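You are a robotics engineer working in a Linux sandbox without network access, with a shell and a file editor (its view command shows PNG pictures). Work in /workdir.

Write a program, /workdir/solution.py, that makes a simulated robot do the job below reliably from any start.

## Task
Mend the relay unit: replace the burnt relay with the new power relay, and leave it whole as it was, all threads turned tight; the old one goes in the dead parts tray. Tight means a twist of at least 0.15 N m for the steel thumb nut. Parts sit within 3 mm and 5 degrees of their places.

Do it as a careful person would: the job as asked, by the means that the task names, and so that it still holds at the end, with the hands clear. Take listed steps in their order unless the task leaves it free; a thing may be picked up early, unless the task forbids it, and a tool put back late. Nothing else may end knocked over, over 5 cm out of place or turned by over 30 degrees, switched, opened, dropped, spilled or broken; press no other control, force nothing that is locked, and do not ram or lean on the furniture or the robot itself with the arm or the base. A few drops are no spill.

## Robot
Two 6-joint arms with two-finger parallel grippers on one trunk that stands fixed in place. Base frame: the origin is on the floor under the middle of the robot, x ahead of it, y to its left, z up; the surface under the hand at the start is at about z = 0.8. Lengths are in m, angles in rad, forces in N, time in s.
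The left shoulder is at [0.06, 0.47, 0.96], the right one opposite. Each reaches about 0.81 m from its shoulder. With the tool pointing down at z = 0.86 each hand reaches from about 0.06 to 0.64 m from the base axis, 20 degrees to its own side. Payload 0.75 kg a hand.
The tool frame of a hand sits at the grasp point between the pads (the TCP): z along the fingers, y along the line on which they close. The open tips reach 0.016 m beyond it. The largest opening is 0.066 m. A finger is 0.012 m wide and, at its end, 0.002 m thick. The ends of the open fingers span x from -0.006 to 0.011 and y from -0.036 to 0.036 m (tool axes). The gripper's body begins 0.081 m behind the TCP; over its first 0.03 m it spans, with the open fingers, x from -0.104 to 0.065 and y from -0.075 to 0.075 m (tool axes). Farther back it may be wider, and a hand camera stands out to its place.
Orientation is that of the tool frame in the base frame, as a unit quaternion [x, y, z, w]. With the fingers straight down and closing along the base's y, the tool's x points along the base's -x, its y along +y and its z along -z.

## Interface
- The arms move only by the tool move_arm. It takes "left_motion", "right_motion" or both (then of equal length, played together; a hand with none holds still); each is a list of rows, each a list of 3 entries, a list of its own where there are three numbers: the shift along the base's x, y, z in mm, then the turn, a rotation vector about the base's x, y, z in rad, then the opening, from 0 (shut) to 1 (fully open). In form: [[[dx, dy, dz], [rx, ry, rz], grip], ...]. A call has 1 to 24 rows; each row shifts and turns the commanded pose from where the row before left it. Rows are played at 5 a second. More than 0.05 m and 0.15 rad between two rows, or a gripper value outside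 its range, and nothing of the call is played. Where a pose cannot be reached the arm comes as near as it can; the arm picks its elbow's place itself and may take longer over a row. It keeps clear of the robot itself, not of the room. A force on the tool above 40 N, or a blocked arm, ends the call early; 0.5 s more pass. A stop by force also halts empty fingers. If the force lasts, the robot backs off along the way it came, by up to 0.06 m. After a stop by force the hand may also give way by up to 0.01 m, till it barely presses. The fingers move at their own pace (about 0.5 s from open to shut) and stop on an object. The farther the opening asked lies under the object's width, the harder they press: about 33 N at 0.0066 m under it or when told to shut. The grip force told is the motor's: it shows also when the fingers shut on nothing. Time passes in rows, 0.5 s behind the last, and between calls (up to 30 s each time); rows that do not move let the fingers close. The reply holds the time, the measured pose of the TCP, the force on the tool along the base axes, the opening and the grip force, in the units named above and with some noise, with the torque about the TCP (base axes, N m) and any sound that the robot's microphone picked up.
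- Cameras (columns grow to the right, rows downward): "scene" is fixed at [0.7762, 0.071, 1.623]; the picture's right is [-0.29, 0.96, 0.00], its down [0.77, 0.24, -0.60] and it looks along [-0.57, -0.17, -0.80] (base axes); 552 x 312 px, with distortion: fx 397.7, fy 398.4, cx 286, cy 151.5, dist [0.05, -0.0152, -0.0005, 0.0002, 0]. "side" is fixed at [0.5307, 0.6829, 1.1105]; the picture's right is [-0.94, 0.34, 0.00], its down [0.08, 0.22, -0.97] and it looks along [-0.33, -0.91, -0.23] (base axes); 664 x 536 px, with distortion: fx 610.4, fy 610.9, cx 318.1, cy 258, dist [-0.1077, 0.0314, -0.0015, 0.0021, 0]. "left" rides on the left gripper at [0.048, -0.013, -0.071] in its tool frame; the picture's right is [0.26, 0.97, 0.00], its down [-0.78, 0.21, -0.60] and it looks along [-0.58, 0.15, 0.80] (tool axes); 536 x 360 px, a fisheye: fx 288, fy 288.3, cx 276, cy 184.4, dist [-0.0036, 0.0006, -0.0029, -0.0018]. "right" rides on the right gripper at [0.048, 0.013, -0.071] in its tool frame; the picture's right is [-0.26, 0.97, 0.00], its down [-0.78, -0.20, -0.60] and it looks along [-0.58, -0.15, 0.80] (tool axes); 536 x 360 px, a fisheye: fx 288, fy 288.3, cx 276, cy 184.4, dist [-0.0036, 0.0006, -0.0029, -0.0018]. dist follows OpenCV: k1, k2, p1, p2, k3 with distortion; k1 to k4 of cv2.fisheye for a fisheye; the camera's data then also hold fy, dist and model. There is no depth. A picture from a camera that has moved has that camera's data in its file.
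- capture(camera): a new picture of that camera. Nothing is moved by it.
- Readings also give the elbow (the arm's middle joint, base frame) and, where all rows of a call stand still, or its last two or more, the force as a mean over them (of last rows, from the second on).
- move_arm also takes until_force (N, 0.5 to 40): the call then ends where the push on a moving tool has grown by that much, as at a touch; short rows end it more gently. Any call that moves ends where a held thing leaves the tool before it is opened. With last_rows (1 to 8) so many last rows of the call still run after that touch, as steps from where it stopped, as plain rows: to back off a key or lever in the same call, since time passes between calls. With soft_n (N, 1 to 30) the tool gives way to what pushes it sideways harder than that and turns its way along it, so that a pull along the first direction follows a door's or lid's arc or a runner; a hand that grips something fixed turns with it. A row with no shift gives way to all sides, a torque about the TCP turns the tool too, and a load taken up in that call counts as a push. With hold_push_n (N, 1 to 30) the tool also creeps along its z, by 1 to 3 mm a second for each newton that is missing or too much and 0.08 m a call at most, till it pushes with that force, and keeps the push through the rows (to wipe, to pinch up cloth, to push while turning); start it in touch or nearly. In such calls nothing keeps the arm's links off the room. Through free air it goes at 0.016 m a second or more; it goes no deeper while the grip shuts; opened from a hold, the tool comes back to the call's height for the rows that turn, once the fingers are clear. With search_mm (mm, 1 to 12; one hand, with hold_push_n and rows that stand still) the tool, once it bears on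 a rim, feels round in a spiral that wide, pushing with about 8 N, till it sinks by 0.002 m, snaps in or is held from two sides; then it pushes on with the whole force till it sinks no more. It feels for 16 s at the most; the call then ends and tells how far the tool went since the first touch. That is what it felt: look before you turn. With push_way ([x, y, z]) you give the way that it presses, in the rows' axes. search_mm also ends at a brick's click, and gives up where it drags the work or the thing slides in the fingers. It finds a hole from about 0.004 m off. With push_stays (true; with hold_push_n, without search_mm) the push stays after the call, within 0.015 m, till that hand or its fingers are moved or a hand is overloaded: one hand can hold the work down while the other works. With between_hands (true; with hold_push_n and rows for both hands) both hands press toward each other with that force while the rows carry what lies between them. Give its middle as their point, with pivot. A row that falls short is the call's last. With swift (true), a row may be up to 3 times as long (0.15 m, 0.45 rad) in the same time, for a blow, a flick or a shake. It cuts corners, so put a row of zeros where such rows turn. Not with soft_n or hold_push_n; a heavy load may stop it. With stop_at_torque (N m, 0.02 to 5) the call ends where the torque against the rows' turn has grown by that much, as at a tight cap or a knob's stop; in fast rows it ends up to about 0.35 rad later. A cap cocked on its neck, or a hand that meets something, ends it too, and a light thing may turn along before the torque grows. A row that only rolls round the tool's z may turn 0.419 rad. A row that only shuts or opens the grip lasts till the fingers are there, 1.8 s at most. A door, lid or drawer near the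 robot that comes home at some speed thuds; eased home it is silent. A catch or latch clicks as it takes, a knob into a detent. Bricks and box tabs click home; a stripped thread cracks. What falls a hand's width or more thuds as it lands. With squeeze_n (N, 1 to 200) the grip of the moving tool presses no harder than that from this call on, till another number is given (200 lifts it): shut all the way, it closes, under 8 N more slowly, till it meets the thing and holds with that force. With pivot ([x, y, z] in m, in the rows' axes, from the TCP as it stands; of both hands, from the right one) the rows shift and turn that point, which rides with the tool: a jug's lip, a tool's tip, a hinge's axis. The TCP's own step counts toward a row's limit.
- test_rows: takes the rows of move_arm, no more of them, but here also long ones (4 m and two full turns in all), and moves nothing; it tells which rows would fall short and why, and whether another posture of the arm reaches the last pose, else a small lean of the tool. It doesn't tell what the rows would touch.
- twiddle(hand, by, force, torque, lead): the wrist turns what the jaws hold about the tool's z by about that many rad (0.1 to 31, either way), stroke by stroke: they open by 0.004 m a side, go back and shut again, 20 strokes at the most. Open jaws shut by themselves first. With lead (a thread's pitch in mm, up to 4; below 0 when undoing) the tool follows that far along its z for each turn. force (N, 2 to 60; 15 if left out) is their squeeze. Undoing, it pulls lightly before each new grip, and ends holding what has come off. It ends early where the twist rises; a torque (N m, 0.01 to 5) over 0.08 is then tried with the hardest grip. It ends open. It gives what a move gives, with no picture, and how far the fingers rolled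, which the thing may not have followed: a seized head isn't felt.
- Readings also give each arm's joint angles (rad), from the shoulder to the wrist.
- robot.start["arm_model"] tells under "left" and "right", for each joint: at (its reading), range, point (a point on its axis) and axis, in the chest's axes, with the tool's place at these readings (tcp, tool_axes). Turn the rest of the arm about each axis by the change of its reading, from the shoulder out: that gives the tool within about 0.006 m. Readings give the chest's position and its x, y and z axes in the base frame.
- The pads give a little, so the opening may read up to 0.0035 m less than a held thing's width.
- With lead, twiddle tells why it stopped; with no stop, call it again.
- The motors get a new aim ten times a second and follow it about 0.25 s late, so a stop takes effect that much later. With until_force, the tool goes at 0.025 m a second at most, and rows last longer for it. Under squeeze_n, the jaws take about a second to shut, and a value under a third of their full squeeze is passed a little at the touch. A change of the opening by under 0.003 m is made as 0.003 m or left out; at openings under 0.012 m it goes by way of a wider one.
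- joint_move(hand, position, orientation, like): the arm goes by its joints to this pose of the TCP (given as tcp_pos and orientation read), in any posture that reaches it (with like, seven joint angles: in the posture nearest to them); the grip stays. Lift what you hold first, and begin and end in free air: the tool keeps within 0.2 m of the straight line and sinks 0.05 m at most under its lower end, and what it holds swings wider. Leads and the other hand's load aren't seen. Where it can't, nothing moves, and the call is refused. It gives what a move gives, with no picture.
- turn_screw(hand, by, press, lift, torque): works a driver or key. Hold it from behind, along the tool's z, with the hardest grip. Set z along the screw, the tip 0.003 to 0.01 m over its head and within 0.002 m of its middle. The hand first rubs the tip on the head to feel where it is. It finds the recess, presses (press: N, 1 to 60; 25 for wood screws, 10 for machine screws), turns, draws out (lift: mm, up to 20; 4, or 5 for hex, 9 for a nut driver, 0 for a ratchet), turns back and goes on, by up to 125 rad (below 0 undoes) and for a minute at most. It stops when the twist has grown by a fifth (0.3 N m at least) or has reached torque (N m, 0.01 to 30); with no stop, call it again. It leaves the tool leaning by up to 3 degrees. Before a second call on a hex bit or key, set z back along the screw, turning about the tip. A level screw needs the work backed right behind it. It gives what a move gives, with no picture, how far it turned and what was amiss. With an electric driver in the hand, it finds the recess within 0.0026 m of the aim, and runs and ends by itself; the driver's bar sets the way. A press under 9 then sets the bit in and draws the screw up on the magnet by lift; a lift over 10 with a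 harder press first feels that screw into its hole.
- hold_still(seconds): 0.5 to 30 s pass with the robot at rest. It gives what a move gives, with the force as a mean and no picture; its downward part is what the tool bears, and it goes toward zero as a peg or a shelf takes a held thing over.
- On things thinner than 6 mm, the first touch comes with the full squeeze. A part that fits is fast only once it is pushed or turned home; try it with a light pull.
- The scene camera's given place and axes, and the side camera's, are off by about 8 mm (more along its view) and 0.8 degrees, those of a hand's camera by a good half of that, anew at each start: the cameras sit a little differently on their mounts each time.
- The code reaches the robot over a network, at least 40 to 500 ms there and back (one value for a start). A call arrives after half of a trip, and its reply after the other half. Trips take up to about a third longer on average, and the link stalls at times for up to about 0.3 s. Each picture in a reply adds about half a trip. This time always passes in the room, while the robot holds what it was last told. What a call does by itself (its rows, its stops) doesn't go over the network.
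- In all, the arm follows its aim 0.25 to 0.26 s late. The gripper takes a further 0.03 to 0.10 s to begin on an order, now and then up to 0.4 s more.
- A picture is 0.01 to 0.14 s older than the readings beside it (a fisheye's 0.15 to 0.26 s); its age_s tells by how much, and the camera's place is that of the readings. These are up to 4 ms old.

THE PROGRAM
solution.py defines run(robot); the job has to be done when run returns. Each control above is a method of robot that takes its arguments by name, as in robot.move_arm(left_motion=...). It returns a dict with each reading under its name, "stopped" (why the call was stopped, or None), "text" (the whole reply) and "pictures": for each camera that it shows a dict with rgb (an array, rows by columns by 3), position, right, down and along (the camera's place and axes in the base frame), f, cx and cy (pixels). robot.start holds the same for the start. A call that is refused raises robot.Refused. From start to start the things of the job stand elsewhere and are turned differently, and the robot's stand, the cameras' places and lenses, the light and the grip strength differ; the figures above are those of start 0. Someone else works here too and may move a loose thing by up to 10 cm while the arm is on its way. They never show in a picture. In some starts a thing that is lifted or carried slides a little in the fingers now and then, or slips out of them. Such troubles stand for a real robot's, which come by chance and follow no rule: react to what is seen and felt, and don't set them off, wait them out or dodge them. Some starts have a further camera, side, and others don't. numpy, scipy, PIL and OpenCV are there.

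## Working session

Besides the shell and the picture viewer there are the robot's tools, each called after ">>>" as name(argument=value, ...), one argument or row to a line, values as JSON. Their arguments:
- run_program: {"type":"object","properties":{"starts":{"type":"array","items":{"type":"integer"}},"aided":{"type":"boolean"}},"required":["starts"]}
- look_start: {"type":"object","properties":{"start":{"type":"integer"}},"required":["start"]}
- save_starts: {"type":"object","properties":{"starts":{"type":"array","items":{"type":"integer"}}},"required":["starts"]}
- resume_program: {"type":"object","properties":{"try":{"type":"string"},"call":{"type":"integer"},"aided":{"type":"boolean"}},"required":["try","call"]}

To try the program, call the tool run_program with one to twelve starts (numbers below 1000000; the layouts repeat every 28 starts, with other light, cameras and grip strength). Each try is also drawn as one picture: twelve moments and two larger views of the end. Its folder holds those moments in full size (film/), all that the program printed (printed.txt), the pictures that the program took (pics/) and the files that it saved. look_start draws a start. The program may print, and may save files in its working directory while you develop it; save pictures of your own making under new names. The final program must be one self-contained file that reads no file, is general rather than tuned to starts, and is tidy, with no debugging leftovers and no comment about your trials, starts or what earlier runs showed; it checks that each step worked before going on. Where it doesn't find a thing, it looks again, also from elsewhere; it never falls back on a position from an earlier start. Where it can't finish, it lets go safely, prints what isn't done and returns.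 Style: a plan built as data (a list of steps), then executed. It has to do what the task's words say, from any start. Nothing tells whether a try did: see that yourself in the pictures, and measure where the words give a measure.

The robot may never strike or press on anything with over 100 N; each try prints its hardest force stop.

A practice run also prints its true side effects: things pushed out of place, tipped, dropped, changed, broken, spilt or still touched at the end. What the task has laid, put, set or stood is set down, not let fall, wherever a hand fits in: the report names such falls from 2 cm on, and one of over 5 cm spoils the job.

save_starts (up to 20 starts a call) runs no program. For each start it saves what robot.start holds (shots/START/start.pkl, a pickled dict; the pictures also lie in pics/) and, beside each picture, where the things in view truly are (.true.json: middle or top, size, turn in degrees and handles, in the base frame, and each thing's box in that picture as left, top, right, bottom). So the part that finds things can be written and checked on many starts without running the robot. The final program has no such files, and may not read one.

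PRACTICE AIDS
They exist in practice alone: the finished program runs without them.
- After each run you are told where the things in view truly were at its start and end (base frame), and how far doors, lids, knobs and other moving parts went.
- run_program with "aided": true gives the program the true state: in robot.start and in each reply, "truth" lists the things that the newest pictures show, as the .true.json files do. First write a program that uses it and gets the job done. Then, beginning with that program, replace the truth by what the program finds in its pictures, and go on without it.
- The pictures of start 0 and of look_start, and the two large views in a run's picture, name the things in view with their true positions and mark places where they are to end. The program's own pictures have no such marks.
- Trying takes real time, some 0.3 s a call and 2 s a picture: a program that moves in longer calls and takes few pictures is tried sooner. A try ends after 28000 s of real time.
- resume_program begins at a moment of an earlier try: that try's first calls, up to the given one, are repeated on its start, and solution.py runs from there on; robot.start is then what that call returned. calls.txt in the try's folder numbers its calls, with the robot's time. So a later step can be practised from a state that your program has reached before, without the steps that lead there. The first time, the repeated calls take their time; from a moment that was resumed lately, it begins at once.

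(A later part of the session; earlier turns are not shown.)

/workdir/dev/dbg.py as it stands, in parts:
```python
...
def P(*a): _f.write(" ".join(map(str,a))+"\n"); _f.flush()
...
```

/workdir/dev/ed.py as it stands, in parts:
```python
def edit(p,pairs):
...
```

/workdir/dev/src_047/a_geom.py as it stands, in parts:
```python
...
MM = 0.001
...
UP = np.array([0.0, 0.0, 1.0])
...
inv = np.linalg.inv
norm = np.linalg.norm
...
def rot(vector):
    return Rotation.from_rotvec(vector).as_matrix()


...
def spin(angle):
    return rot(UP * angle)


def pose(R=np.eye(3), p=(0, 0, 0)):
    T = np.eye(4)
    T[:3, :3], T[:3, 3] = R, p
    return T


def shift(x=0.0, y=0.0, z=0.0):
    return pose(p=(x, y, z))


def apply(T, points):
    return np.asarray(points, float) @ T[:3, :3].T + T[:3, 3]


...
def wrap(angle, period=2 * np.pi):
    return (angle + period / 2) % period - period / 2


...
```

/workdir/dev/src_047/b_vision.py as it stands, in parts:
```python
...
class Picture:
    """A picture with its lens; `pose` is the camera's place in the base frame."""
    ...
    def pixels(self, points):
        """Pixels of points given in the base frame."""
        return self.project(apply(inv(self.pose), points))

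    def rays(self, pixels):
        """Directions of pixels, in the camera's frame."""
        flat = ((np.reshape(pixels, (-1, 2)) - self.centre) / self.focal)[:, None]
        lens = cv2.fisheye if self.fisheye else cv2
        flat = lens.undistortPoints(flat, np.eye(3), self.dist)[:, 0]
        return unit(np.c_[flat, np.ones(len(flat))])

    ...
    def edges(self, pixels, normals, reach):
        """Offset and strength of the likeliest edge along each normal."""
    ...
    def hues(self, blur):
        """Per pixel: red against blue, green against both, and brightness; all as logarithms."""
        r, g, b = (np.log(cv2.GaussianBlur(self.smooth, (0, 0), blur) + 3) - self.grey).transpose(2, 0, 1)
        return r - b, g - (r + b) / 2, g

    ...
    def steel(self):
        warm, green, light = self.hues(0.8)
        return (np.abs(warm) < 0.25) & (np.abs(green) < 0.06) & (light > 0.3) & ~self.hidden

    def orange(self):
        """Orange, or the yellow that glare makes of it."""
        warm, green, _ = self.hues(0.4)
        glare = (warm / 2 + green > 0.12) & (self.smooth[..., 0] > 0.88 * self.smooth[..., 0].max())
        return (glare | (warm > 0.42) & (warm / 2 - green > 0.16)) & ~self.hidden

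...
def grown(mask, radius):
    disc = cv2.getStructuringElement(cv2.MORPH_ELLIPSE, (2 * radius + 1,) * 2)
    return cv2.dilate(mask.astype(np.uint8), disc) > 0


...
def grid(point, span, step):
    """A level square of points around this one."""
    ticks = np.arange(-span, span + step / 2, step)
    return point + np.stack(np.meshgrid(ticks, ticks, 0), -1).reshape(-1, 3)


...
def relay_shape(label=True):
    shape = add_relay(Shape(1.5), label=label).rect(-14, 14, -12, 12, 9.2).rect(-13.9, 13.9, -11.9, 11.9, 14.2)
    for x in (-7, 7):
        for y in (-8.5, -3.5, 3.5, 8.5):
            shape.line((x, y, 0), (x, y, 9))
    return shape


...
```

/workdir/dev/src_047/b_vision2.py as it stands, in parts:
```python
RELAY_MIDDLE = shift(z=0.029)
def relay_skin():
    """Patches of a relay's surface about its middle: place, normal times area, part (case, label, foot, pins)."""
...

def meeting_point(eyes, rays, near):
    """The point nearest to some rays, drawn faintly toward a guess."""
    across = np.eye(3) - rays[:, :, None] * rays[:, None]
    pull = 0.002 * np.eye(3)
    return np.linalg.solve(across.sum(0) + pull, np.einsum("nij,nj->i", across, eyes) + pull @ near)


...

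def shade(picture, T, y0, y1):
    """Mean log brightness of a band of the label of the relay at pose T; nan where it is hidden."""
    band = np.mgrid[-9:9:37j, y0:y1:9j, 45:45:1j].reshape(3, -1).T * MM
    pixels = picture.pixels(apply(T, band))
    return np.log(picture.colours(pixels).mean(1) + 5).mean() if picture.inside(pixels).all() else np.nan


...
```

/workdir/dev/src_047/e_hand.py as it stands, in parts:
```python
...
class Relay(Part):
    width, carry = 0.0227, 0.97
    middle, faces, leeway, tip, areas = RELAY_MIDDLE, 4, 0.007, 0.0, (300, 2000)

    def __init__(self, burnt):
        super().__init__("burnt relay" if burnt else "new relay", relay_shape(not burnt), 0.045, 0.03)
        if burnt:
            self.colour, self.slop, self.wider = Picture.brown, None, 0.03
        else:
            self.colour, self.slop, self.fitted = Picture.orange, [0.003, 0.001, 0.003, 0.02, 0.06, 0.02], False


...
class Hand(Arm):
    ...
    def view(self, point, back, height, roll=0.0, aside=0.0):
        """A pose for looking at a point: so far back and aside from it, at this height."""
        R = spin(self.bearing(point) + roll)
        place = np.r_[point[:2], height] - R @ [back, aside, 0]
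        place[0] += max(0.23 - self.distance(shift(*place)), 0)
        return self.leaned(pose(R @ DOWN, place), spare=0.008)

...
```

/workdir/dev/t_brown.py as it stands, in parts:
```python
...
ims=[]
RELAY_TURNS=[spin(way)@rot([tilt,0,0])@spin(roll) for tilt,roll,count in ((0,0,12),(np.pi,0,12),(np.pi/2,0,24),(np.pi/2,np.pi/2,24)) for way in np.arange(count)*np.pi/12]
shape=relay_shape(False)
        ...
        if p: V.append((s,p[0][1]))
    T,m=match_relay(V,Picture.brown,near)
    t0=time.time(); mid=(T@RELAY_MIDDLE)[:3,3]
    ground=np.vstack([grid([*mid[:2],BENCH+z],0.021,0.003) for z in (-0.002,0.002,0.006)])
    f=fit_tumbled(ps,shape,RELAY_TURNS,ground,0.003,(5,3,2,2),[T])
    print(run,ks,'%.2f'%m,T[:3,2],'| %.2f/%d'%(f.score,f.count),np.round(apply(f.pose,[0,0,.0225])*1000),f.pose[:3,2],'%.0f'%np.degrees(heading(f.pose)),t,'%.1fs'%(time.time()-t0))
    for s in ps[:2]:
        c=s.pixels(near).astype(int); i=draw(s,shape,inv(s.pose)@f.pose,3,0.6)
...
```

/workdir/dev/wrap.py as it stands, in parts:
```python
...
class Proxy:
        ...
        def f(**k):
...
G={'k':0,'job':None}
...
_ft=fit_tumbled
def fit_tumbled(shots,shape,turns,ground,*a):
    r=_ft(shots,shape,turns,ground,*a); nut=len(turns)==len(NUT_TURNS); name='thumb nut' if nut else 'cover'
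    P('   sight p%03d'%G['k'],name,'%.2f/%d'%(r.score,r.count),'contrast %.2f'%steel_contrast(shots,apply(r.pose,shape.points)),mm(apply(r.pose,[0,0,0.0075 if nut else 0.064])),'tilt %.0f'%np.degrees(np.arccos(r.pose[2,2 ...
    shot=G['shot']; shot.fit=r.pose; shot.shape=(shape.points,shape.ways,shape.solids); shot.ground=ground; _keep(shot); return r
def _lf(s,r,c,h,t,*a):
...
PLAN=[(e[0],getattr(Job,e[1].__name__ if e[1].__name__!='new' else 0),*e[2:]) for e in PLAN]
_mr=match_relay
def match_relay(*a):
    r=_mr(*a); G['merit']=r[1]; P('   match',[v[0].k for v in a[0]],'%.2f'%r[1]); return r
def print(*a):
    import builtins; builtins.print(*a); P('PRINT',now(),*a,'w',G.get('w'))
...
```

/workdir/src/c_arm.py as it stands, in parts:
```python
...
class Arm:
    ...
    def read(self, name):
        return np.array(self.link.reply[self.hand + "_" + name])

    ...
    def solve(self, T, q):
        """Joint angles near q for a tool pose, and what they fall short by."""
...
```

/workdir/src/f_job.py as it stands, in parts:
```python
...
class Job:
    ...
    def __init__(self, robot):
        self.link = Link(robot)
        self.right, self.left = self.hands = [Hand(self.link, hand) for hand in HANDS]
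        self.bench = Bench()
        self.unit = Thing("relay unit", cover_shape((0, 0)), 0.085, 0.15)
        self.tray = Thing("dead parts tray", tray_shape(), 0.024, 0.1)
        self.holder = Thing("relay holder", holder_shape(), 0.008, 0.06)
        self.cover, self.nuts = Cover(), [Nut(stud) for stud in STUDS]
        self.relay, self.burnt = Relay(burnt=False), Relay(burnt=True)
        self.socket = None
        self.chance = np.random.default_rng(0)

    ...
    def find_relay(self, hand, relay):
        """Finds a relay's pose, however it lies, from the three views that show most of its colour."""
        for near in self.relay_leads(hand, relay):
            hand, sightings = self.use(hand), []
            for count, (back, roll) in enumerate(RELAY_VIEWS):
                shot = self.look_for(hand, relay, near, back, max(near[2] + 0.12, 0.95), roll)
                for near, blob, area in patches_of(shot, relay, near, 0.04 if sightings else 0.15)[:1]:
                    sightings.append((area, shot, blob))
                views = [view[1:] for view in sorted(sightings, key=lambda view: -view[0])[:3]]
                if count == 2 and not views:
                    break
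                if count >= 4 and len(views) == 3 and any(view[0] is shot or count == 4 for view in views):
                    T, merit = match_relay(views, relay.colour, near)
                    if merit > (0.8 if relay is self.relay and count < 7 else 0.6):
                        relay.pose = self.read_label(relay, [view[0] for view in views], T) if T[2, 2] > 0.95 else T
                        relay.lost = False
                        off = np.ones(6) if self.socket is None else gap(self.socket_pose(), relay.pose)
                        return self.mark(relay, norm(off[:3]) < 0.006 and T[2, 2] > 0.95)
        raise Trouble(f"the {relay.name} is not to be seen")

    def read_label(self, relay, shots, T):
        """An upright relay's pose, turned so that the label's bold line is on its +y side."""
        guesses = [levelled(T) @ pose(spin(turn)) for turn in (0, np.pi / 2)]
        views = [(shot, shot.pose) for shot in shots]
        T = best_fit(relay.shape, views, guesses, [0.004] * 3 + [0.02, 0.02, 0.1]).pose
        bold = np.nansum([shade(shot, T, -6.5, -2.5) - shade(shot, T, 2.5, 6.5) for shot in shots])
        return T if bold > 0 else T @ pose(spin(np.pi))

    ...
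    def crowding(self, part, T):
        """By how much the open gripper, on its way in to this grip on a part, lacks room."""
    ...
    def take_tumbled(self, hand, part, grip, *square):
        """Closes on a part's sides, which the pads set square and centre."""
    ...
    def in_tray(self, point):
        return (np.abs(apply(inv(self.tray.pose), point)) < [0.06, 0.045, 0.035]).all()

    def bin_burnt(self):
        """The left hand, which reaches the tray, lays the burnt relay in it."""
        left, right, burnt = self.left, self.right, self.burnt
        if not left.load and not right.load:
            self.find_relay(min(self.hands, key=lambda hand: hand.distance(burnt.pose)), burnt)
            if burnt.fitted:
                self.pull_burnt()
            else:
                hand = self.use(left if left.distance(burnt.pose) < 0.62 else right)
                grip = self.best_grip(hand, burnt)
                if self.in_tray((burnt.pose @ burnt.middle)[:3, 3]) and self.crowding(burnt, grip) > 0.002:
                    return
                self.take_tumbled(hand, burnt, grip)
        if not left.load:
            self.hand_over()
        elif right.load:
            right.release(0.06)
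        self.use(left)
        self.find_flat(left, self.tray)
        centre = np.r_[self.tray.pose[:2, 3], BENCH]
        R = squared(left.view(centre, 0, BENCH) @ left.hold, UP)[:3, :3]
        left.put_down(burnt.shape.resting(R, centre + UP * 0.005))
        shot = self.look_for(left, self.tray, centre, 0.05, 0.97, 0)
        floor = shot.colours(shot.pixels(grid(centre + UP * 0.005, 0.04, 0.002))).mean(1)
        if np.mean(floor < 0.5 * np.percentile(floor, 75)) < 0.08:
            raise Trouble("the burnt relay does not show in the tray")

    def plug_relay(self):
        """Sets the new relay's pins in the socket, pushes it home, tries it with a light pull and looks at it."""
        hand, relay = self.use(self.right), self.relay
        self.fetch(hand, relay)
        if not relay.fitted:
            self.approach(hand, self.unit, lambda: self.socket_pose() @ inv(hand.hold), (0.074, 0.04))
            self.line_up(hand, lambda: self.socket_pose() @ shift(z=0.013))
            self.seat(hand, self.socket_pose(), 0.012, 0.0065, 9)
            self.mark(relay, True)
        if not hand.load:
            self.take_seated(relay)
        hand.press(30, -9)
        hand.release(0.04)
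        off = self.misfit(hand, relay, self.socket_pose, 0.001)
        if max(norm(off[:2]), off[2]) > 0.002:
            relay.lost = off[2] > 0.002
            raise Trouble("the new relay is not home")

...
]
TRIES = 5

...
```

View /workdir/v/a.png

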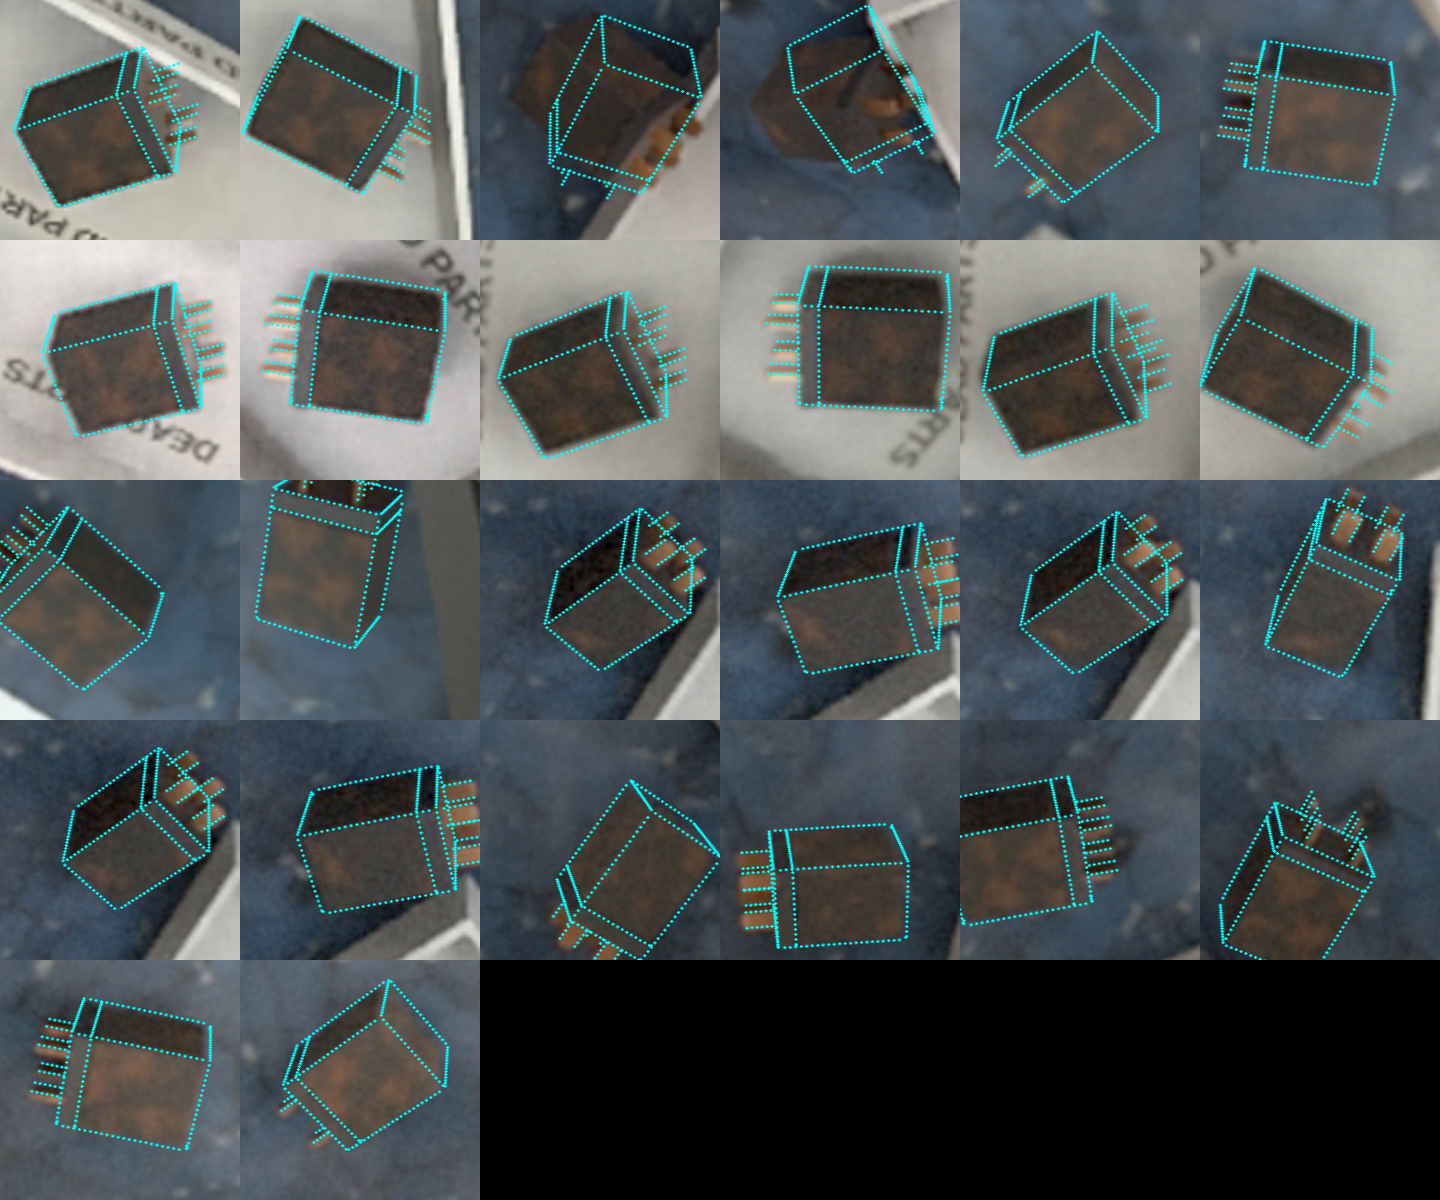

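```bash
cd /workdir; python3 - <<'E'
s=open('dev/t_brown.py').read()
s=s.replace("RELAY_TURNS=[","RELAY_TURNS=[spin(way)@rot([tilt,0,0])@spin(roll) for tilt in np.arange(7)*np.pi/6 for roll in np.arange(4 if 0<tilt<3.1 else 1)*np.pi/4 for way in np.arange(24)*np.pi/12]\nX=[")
s=s.replace("T,m=match_relay(V,Picture.brown,near)","eyes=np.array([p.pose[:3,3] for p,_ in V]); rays=np.array([p.pose[:3,:3]@p.rays(b.mean(0))[0] for p,b in V]); T=shift(*meeting_point(eyes,rays,near))@inv(RELAY_MIDDLE); m=0; print(np.round((T@RELAY_MIDDLE)[:3,3]*1000),end=' ')")
s=s.replace("(5,3,2,2),[T])","(5,3,2,2))")
open('dev/t_brown2.py','w').write(s)
E
python3 dev/t_brown2.py | sed 's/0.00 \[0. 0. 1.\]//'
```

```text
[410. 134. 819.] 050_start0 [67, 68, 69]  | 0.74/546 [407. 137. 815.] [ 0.7  -0.71 -0.06] 45 [403.0, 138.0, 816.0, -137.0, 90.0] 3.1s
[441.  78. 819.] 050_start12 [71, 70, 74]  | 0.44/328 [441.  83. 822.] [-0.16 -0.86 -0.48] -101 [443.0, 80.0, 823.0, -101.0, 117.0] 3.1s
[250. 132. 813.] 050_start14 [54, 55, 56]  | 0.46/315 [253. 128. 812.] [-0.71  0.7  -0.04] -135 [249.0, 133.0, 812.0, -136.0, 90.0] 3.1s
[375.  97. 818.] 050_start15 [54, 57, 55]  | 0.68/481 [371. 102. 815.] [ 0.52 -0.85 -0.  ] 32 [371.0, 97.0, 816.0, -149.0, 90.0] 3.0s
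[405. 152. 816.] 050_start16 [54, 57, 55]  | 0.53/376 [400. 155. 814.] [ 0.72 -0.69  0.02] 46 [395.0, 154.0, 816.0, -134.0, 90.0] 3.0s
[406. 151. 816.] 050_start16 [59, 60, 62]  | 0.50/351 [402. 155. 814.] [ 0.69 -0.72  0.  ] 46 [396.0, 153.0, 816.0, -137.0, 90.0] 3.2s
[576.  10. 812.] 050_start19 [65, 66, 64]  | 0.60/442 [574.   7. 811.] [ 0.23  0.97 -0.01] 167 [565.0, 22.0, 812.0, -11.0, 90.0] 3.1s
[320. 111. 815.] 050_start23 [71, 66, 65]  | 0.60/449 [318. 111. 814.] [ 0.97 -0.25  0.03] -179 [325.0, 107.0, 814.0, 138.0, 90.0] 3.1s
[317. 111. 816.] 050_start23 [79, 73, 74]  | 0.63/472 [316. 112. 814.] [ 0.96 -0.26  0.01] -159 [323.0, 108.0, 814.0, 164.0, 90.0] 3.2s
[317. 111. 815.] 050_start23 [87, 82, 81]  | 0.66/492 [315. 111. 813.] [ 0.96 -0.26 -0.  ] -97 [323.0, 107.0, 814.0, 164.0, 90.0] 3.2s
[467.   2. 817.] 050_start4 [68, 67, 65]  | 0.43/318 [466.   1. 817.] [0.29 0.96 0.06] -119 [455.0, 11.0, 814.0, 145.0, 90.0] 3.1s
[478. -19. 812.] 050_start4 [69, 72, 70]  | 0.56/388 [474. -19. 812.] [ 0.69 -0.72  0.07] 44 [464.0, -9.0, 812.0, -135.0, 90.0] 3.2s
[279. 162. 813.] 050_start7 [93, 92, 94]  | 0.58/387 [281. 159. 811.] [-0.76  0.65  0.03] -130 [281.0, 161.0, 812.0, -130.0, 90.0] 3.1s
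```

```bash
cd /workdir; cp -r src dev/src_050; cat > /tmp/e.py <<'E'
exec(open('dev/ed.py').read())
edit('src/b_vision2.py',[
(("def meeting_point(","def shade("),'''def meeting_point(pictures, pixels, near):
    """The point nearest to the rays of one pixel in each picture, drawn faintly toward a guess."""
    eyes = np.array([picture.pose[:3, 3] for picture in pictures])
    rays = np.array([picture.pose[:3, :3] @ picture.rays(pixel)[0] for picture, pixel in zip(pictures, pixels)])
    across, pull = np.eye(3) - rays[:, :, None] * rays[:, None], 0.002 * np.eye(3)
    return np.linalg.solve(across.sum(0) + pull, np.einsum("nij,nj->i", across, eyes) + pull @ near)


def paint_maps(picture, blob):
    """How well each pixel suits the new relay's orange case, its label, its black foot and its pins."""
    warm, _, light = picture.hues(0.4)
    hull = cv2.fillConvexPoly(np.zeros(warm.shape, np.uint8), cv2.convexHull(blob.astype(np.int32)), 1)
    lead = picture.smooth[..., 0] - picture.smooth[..., 2] * np.exp(picture.grey[0] - picture.grey[2])
    case = picture.orange() & grown(hull, 2) & (lead > 0.3 * cv2.dilate(lead, np.ones((3, 3))))
    bench = np.median(light[grown(hull, 16) & ~grown(hull, 6)])
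    plain, lighter = np.clip(4 * warm + 1.4, -0.4, 0.8), np.clip(2 * (light - bench), 0, 1)
    label = np.where(case | ~grown(hull, 1), -1, 3 * lighter - 1)
    foot = np.where(case, -1, np.where(hull, plain - 1.4 * lighter, plain))
    pins = np.where(grown(hull, 2), 0, lighter * (plain > 0.4))
    maps = np.dstack([case * 2 - 1, label, foot, pins]) * ~picture.hidden[..., None]
    return cv2.GaussianBlur(maps.astype(np.float32), (0, 0), 1.2)


def match_new(pictures, patches, near):
    """The new relay's pose, however it lies, by its colours round a patch in each picture; and the match's merit."""
    points, normals, paint = relay_skin()
    maps = [paint_maps(picture, patch) for picture, patch in zip(pictures, patches)]

    def merit(turns, place):
        total, middles = 0, []
        for picture, patch, suits in zip(pictures, patches, maps):
            eye = picture.pose[:3, 3] - place
            lens = (picture.pixels(place + np.eye(3) * MM) - picture.pixels(place)) / MM
            sight = turns.transpose(0, 2, 1) @ eye
            area = np.maximum(sight @ normals.T - (points * normals).sum(1), 0) / norm(eye)
            spread = points @ turns.transpose(0, 2, 1) @ lens / (1 - sight @ points.T / (eye @ eye))[..., None]
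            shown = area * (paint == 0) + 1e-6
            middles.append(patch.mean(0) - np.einsum("np,npk->nk", shown, spread) / shown.sum(1)[:, None])
            index = np.clip(np.rint(spread + middles[-1][:, None]).astype(int), 0, picture.size - 1)
            total = total + (area * suits[index[..., 1], index[..., 0], paint]).sum(1) / 1000
        return total / len(pictures), np.array(middles)

    turns, chance = Rotation.random(6000, random_state=0).as_matrix(), np.random.default_rng(0)
    place = meeting_point(pictures, [patch.mean(0) for patch in patches], near)
    place = meeting_point(pictures, np.median(merit(turns[:200], place)[1], 1), near)
    turns = turns[np.argsort(-merit(turns, place)[0])[:100]]
    for stride in (0.14, 0.1, 0.07, 0.05, 0.03, 0.02):
        tries = rot(chance.normal(0, stride, (30, 3)) * (np.arange(30) > 0)[:, None]) @ turns[:, None]
        merits, middles = merit(tries.reshape(-1, 3, 3), place)
        turns = tries[np.arange(len(turns)), merits.reshape(-1, 30).argmax(1)]
        best = merits.argmax()
        place = meeting_point(pictures, middles[:, best], near)
    return pose(tries.reshape(-1, 3, 3)[best], place) @ inv(RELAY_MIDDLE), merits[best]


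def match_burnt(pictures, patches, near):
    """Likewise for the burnt relay, whose dull colour only tells where to look for its edges."""
    turns = [spin(way * np.pi / 12) @ rot([tilt * np.pi / 6, 0, 0]) @ spin(roll * np.pi / 4)
             for way in range(24) for tilt in range(7) for roll in range(4 if tilt % 6 else 1)]
    middle = meeting_point(pictures, [patch.mean(0) for patch in patches], near)
    ground = np.vstack([grid(middle - UP * depth * MM, 0.015, 0.003) for depth in range(10, 35, 4)])
    fit = fit_tumbled(pictures, relay_shape(label=False), turns, ground, 0.003, (5, 3, 2, 2))
    return fit.pose, 2 * fit.score


'''),
])
edit('src/e_hand.py',[
('''        if burnt:
            self.colour, self.slop, self.wider = Picture.brown, None, 0.03
        else:
            self.colour, self.slop, self.fitted = Picture.orange, [0.003, 0.001, 0.003, 0.02, 0.06, 0.02], False
''','''        if burnt:
            self.colour, self.match, self.slop, self.wider = Picture.brown, match_burnt, None, 0.03
        else:
            self.colour, self.match, self.fitted = Picture.orange, match_new, False
'''),
('''    width, carry = 0.0227, 0.97
''','''    width, carry, slop = 0.0227, 0.97, [0.003, 0.001, 0.003, 0.02, 0.06, 0.02]
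'''),
])
edit('src/f_job.py',[
('''                    T, merit = match_relay(views, relay.colour, near)
                    if merit > (0.8 if relay is self.relay and count < 7 else 0.6):
                        relay.pose = self.read_label(relay, [view[0] for view in views], T) if T[2, 2] > 0.95 else T
''','''                    shots, patches = zip(*views)
                    T, merit = relay.match(shots, patches, near)
                    if merit > (0.8 if count < 7 else 0.6):
                        relay.pose = self.read_label(relay, shots, T) if T[2, 2] > 0.95 else T
'''),
('''                if self.in_tray((burnt.pose @ burnt.middle)[:3, 3]) and self.crowding(burnt, grip) > 0.002:
                    return
                self.take_tumbled(hand, burnt, grip)
''','''                cramped = burnt.lost_grips > 1 or self.crowding(burnt, grip) > 0.002
                if cramped and self.in_tray((burnt.pose @ burnt.middle)[:3, 3]):
                    return
                burnt.lost_grips += 1
                self.take_tumbled(hand, burnt, grip)
'''),
])
s=open('src/f_job.py').read().replace('burnt.lost_grips','self.regrips').replace("        self.socket = None\n","        self.socket, self.regrips = None, 0\n"); open('src/f_job.py','w').write(s)
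s=open('dev/wrap.py').read()
s=s.replace('''_mr=match_relay
def match_relay(*a):
    r=_mr(*a); G['merit']=r[1]; P('   match',[v[0].k for v in a[0]],'%.2f'%r[1]); return r
''','''def _m(f):
    def g(*a):
        r=f(*a); G['merit']=r[1]; P('   match',[v.k for v in a[0]],'%.2f'%r[1]); return r
    return g
match_new,match_burnt=_m(match_new),_m(match_burnt)
''').replace("r=_ft(shots,shape,turns,ground,*a); nut=","r=_ft(shots,shape,turns,ground,*a)\n    if len(turns)==528: return r\n    nut=")
open('dev/wrap.py','w').write(s)
s=open('dev/t_brown.py').read()
a=s.index("    T,m=match_relay"); b=s.index("    for s in ps[:2]")
s=s[:a]+"    T,m=match_burnt(*zip(*V),near); print(run,ks,'%.2f'%m,np.round(apply(T,[0,0,.0225])*1000),T[:3,2],t)\n"+s[b:].replace('f.pose','T')
open('dev/t_brown.py','w').write(s)
E
python3 /tmp/e.py && python3 dev/t_brown.py; cat dev/t_relay.py | head -30; grep -n "meeting_point\|match_relay" src/*
```

```text
050_start0 [67, 68, 69] 1.48 [407. 137. 815.] [ 0.7  -0.71 -0.06] [403.0, 138.0, 816.0, -137.0, 90.0]
050_start12 [71, 70, 74] 0.91 [440.  83. 822.] [-0.16 -0.86 -0.48] [443.0, 80.0, 823.0, -101.0, 117.0]
050_start14 [54, 55, 56] 0.94 [253. 128. 812.] [-0.71  0.7  -0.04] [249.0, 133.0, 812.0, -136.0, 90.0]
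050_start15 [54, 57, 55] 1.36 [371. 102. 815.] [ 0.52 -0.85 -0.  ] [371.0, 97.0, 816.0, -149.0, 90.0]
050_start16 [54, 57, 55] 1.07 [400. 155. 814.] [ 0.72 -0.69  0.02] [395.0, 154.0, 816.0, -134.0, 90.0]
050_start16 [59, 60, 62] 1.02 [401. 154. 815.] [ 0.72 -0.69 -0.03] [396.0, 153.0, 816.0, -137.0, 90.0]
050_start19 [65, 66, 64] 1.20 [574.   7. 811.] [ 0.23  0.97 -0.01] [565.0, 22.0, 812.0, -11.0, 90.0]
050_start23 [71, 66, 65] 1.19 [318. 111. 814.] [ 0.97 -0.25  0.03] [325.0, 107.0, 814.0, 138.0, 90.0]
050_start23 [79, 73, 74] 1.26 [316. 112. 814.] [ 0.96 -0.26  0.01] [323.0, 108.0, 814.0, 164.0, 90.0]
050_start23 [87, 82, 81] 1.33 [315. 111. 813.] [ 0.96 -0.26 -0.  ] [323.0, 107.0, 814.0, 164.0, 90.0]
050_start4 [68, 67, 65] 0.88 [466.   1. 817.] [0.29 0.95 0.06] [455.0, 11.0, 814.0, 145.0, 90.0]
050_start4 [69, 72, 70] 1.14 [474. -18. 812.] [ 0.69 -0.72  0.07] [464.0, -9.0, 812.0, -135.0, 90.0]
050_start7 [93, 92, 94] 1.13 [281. 159. 811.] [-0.76  0.65  0.02] [281.0, 161.0, 812.0, -130.0, 90.0]
exec(open('/workdir/dev/lib.py').read())
sys.path.insert(0,'/workdir/dev'); import truth,time,re
from multiprocessing import Pool
cv2.setNumThreads(1)
sets=[]
for run in sorted(glob.glob('runs/02[89]_*')):
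    r=truth.things(int(run[14:]))['power relay'][0]; sets.append((run[5:],['relay%d'%i for i in range(3)],np.array(r['centre']),None))
for run,k,near,ax in [('032_start0',20,(.437,-.359,.815),(.98,.17,0)),('032_start0',30,(.442,-.377,.815),(.98,.15,0)),('032_start0',36,(.365,-.665,.815),(0,1,0)),('032_start0',41,(.365,-.665,.815),(0,1,0)),
    ('032_start17',31,(.433,-.595,.815),(0,1,0)),('032_start17',20,(.497,-.25,.82),(-.75,-.63,-.2)),('032_start10',31,(.436,-.595,.815),(0,1,0)),('032_start10',36,(.436,-.595,.815),(0,1,0)),('032_start10',42,(.439,-.44,.823),(0,0,1)),('032_start10',20,(.401,-.223,.815),(0,-1,0)),
    ('032_start4',20,(.465,-.319,.824),(.96,.28,0)),('032_start4',31,(.515,-.62,.815),(0,1,0)),('032_start4',37,(.514,-.464,.823),(0,0,1))]:
    sets.append((run,['p%03d'%i for i in range(k,k+5)],np.array(near),np.array(ax)))
sets.append(('031_start15',['p020','p021','p022'],np.array([.364,-.312,.834]),UP))
if os.path.exists('dev/relay_sets.py'): exec(open('dev/relay_sets.py').read())
ref=pickle.load(open('dev/relay_ref.pkl','rb')) if os.path.exists('dev/relay_ref.pkl') else {}
def one(a):
    run,names,near,ax=a; S=[]
    for n in names:
        s=pic(run+'/'+n); p=relay_patches(s,Picture.orange,near,0.04)
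        if p: S.append((p[0][2],s,p[0][1]))
    areas=[int(x[0]) for x in S]; V=[x[1:] for x in sorted(S,key=lambda x:-x[0])[:3]]
    if len(V)<3: return None,'%s %s few %s'%(run,names[0],areas)
    t=time.time(); T,m=match_relay(V,Picture.orange,near); ax=ref.get(run) if ax is None else ax
    e=np.degrees(np.arccos(np.clip(unit(ax)@T[:3,2],-1,1))) if ax is not None else -1
    return T[:3,2],'%s %s m%.2f err %.0f d%s %s %.1fs'%(run,names[0],m,e,((apply(T,[0,0,.0225])-near)*1000).round().astype(int),areas,time.time()-t)
with Pool(4) as p: R=p.map(one,sets)
for r in R: print(r[1])
if not ref: pickle.dump({s[0]:r[0] for s,r in zip(sets,R) if s[3] is None},open('dev/relay_ref.pkl','wb'))
src/b_vision2.py:36:def meeting_point(pictures, pixels, near):
src/b_vision2.py:79:    place = meeting_point(pictures, [patch.mean(0) for patch in patches], near)
src/b_vision2.py:80:    place = meeting_point(pictures, np.median(merit(turns[:200], place)[1], 1), near)
src/b_vision2.py:87:        place = meeting_point(pictures, middles[:, best], near)
src/b_vision2.py:95:    middle = meeting_point(pictures, [patch.mean(0) for patch in patches], near)
```

```bash
cd /workdir; sed -i 's/relay_patches(s,Picture.orange,near,0.04)/patches_of(s,Relay(False),near,0.04)/; s/match_relay(V,Picture.orange,near)/match_new(*zip(*V),near)/' dev/t_relay.py; OMP_NUM_THREADS=1 python3 dev/t_relay.py | awk '{print $3,$5}' | tr '\n' ';'; echo; for s in 0 23; do grep -n -B14 -A1 RETRY runs/050_start$s/log.txt | cut -c1-190 | grep -E "lined|creep|feel|seated|press|opened|RESULT|RETRY"; done
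```

```text
m1.11 4;m1.00 1;m1.08 1;m0.99 3;m1.03 3;m1.12 2;m1.02 2;m1.04 2;m0.94 1;m1.03 1;m1.10 3;m0.91 0;m1.03 2;m0.97 2;m1.05 1;m1.04 4;m1.16 1;m1.15 2;m1.06 2;m1.06 1;m0.97 2;m1.14 3;m1.09 0;m1.09 2;m0.98 2;m1.14 2;m1.03 2;m1.10 1;m0.99 2;m0.91 0;
171-  lined [-0.0 -0.3 -1.0 11.0 -1.2 -7.3] #699 t1128
172-   creep r [-0.0 -0.0 -16.0] False went [0.2 0.2 -5.2] F [3.1 5.3 8.6] #707 t1139
173-  seated [0.2 0.3 6.4 -1.7 -2.4 6.1] #707 t1139
174-   press (30, -9) went [-1.1 -1.4 -1.5 7.7 -4.6 0.3] F [-5.1 -5.4  2.2] calls 23 #730 t1167
175-  opened [1.1 0.1 -1.3 -0.6 -2.7 0.1]
178-RESULT E [0.9 0.1 5.4] 0.9 T[345 -71 860 y-113.0 t1]
179:RETRY
207-  lined [-0.1 -0.4 -1.5 13.5 -9.6 -6.6] #850 t1325
208-   creep r [-0.0 -0.0 -16.0] False went [0.3 0.2 -5.5] F [ 3.7  4.  11.7] #861 t1339
210-   feel_in went [-0.2 -0.0 -2.7] #862 t1356
211-  seated [0.3 1.2 3.9 13.2 -1.3 1.7] #862 t1356
212-   press (30,) went [0.3 1.3 -1.2 25.1 -19.3 3.0] F [-7.2 -8.9 11.8] calls 11 #873 t1370
214-  opened [0.3 -1.1 -8.8 -14.4 7.2 3.1]
217-RESULT F [-3.2 0.6 3.4] 3.2 T[336 -78 858 y-109.0 t5]
218:RETRY
233-   creep r [-0.0 -0.0 -16.0] False went [1.3 0.1 -1.8] F [3.7 4.1 7.5] #931 t1292
235-   feel_in went [0.4 -0.4 -0.0] #932 t1309
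236-   creep r [0.0 0.0 2.8] True went [-0.7 -0.6 2.4] F [-4.6 -7.1 -1.2] #936 t1313
238-   creep r [-0.0 -0.0 -16.0] False went [0.4 -0.0 -5.2] F [1.8 4.7 7.8] #950 t1326
240-   feel_in went [-0.4 -0.1 -2.2] #951 t1343
241-  seated [-0.9 0.2 4.8 -52.7 -14.3 -3.8] #951 t1343
242-   press (30, -9) went [-0.6 -1.2 0.1 12.0 -4.1 -0.2] F [1.6 2.9 8. ] calls 15 #966 t1358
243-  opened [-0.2 -1.0 -1.6 -1.6 1.1 -0.2]
246-RESULT E [-2.3 -0.6 4.7] 2.4 T[283 -101 860 y-75.0 t3]
247:RETRY
```

```bash
cd /workdir; cat src/a_geom.py src/d_cal.py; sed -i 's/hand.press(30, -9)/hand.press(33, -9)/; s/^TRIES = 5/TRIES = 6/' src/f_job.py; cat src/[a-y]_*.py > /tmp/s.py; awk 'length>120{print FILENAME": "FNR": "$0}' src/*.py; : > dev/x.py; ./mk.sh dev/wrap.py dev/x.py
```

```text
"""Mends the relay unit: nuts off, cover off, relays swapped, cover on, nuts tight."""
from itertools import product

import cv2
import numpy as np
from scipy.ndimage import map_coordinates
from scipy.optimize import least_squares
from scipy.spatial.transform import Rotation

MM = 0.001
BENCH = 0.8
HANDS = ("right", "left")
UP = np.array([0.0, 0.0, 1.0])
DOWN = np.diag([-1.0, 1.0, -1.0])
inv = np.linalg.inv
norm = np.linalg.norm


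class Trouble(Exception):
    """A step did not work."""


# ---------------------------------------------------------------- geometry

def rot(vector):
    return Rotation.from_rotvec(vector).as_matrix()


def rotvec(R):
    return Rotation.from_matrix(R).as_rotvec()


def spin(angle):
    return rot(UP * angle)


def pose(R=np.eye(3), p=(0, 0, 0)):
    T = np.eye(4)
    T[:3, :3], T[:3, 3] = R, p
    return T


def shift(x=0.0, y=0.0, z=0.0):
    return pose(p=(x, y, z))


def apply(T, points):
    return np.asarray(points, float) @ T[:3, :3].T + T[:3, 3]


def unit(v):
    return v / (norm(v, axis=-1, keepdims=True) + 1e-12)


def swing_to(a, b):
    """The least turn that takes direction a to direction b."""
    axis = np.cross(a, b)
    return unit(axis) * np.arctan2(norm(axis), np.dot(a, b))


def wrap(angle, period=2 * np.pi):
    return (angle + period / 2) % period - period / 2


def heading(T):
    return np.arctan2(T[1, 0], T[0, 0])


def gap(A, B):
    """Shift and turn, in base axes, that lead from pose A to pose B."""
    return np.r_[B[:3, 3] - A[:3, 3], rotvec(B[:3, :3] @ A[:3, :3].T)]


def moved(T, step):
    return pose(rot(step[3:]) @ T[:3, :3], T[:3, 3] + step[:3])


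def turned(T, turn):
    return pose(rot(turn) @ T[:3, :3], T[:3, 3])


def levelled(T):
    return pose(spin(heading(T)), T[:3, 3])


def squared(T, *ways):
    """Turns a pose the least so that one of its axes lies along each of these directions."""
    for way in ways:
        along = way @ T[:3, :3]
        nearest = np.abs(along).argmax()
        T = turned(T, swing_to(T[:3, nearest] * np.sign(along[nearest]), way))
    return T



def calibrate(arm, mount, sightings, anchor):
    """Fits the joint offsets and the camera's turn to sightings of the standing unit.

    A sighting is (joint readings, the unit's pose in the camera's frame).
    Returns the unit's pose and how far off each sighting is, in standard errors.
    """
    tips, top = shift(0.004, 0, 0.008), shift(z=0.07)
    spread = [0.01, 0.006, 0.006, 0.05, 0.03, 0.05] + [0.0003] * 3 + [0.005] * 3 + [0.03, 0.03, 0.03]

    def unpack(x):
        return (x[:6], tips @ moved(np.eye(4), x[6:12]) @ inv(tips) @ mount,
                anchor @ pose(spin(x[14]), [x[12], x[13], 0]))

    def misses(x):
        offsets, new_mount, place = unpack(x)
        rows = [gap(place @ top, arm.chain(q + offsets)[0] @ new_mount @ seen @ top)
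                / ([0.0007] * 3 + [0.004] * 3) for q, seen in sightings]
        return np.r_[np.ravel(rows), x / spread]

    x = np.r_[arm.offsets, np.zeros(9)]
    result = least_squares(misses, x, loss="soft_l1", x_scale=0.01, max_nfev=25)
    arm.offsets, arm.mount, place = unpack(result.x)
    return place, np.abs(result.fun[:-15]).reshape(-1, 6).max(1)


def learn_arm(arm, shots, shape, anchor):
    """Calibrates an arm on its pictures of the closed unit; returns the unit's pose."""
    mount, score = find_mount(shots, arm.read_mount)
    if score < 0.6:
        raise Trouble(f"the {arm.hand} camera does not show the fingers clearly")
    arm.mount, arm.bias, place = mount, np.eye(4), anchor
    for rough in (True, False):
        sightings = []
        for shot in map(arm.place, shots):
            guesses = [inv(shot.pose) @ place]
            for _ in range(2 if rough else 1):
                guesses.append(align_cover(shot, guesses[-1]))
            fit = best_fit(shape, [(shot, np.eye(4))], guesses, [0.02] * 3 + [0.2] * 3, (10, 6, 4, 2.5, 2))
            if fit.score > 0.65:
                sightings.append((shot.joints, fit.pose))
        if len(sightings) < (2 if rough else 4):
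            raise Trouble(f"the {arm.hand} camera does not show the unit where it was")
        place, errors = calibrate(arm, mount, sightings, anchor)
    while errors.max() > 4:
        if len(sightings) == 4:
            raise Trouble(f"the {arm.hand} camera's views of the unit disagree")
        del sightings[errors.argmax()]
        place, errors = calibrate(arm, mount, sightings, anchor)
    return place
src/b_vision.py: 407:         counts += [[steel[zone].sum(), (~shot.hidden[zone]).sum()] for zone in (inside, grown(inside, 7) & ~grown(inside, 2))]
```

```bash
cd /workdir; cat > /tmp/e.py <<'E'
exec(open('dev/ed.py').read())
edit('src/b_vision.py',[
('''        counts += [[steel[zone].sum(), (~shot.hidden[zone]).sum()] for zone in (inside, grown(inside, 7) & ~grown(inside, 2))]
''','''        zones = inside, grown(inside, 7) & ~grown(inside, 2)
        counts += [[steel[zone].sum(), (~shot.hidden[zone]).sum()] for zone in zones]
''')])
E
python3 /tmp/e.py; ./mk.sh dev/wrap.py dev/x.py
```

```text
(no output)
```

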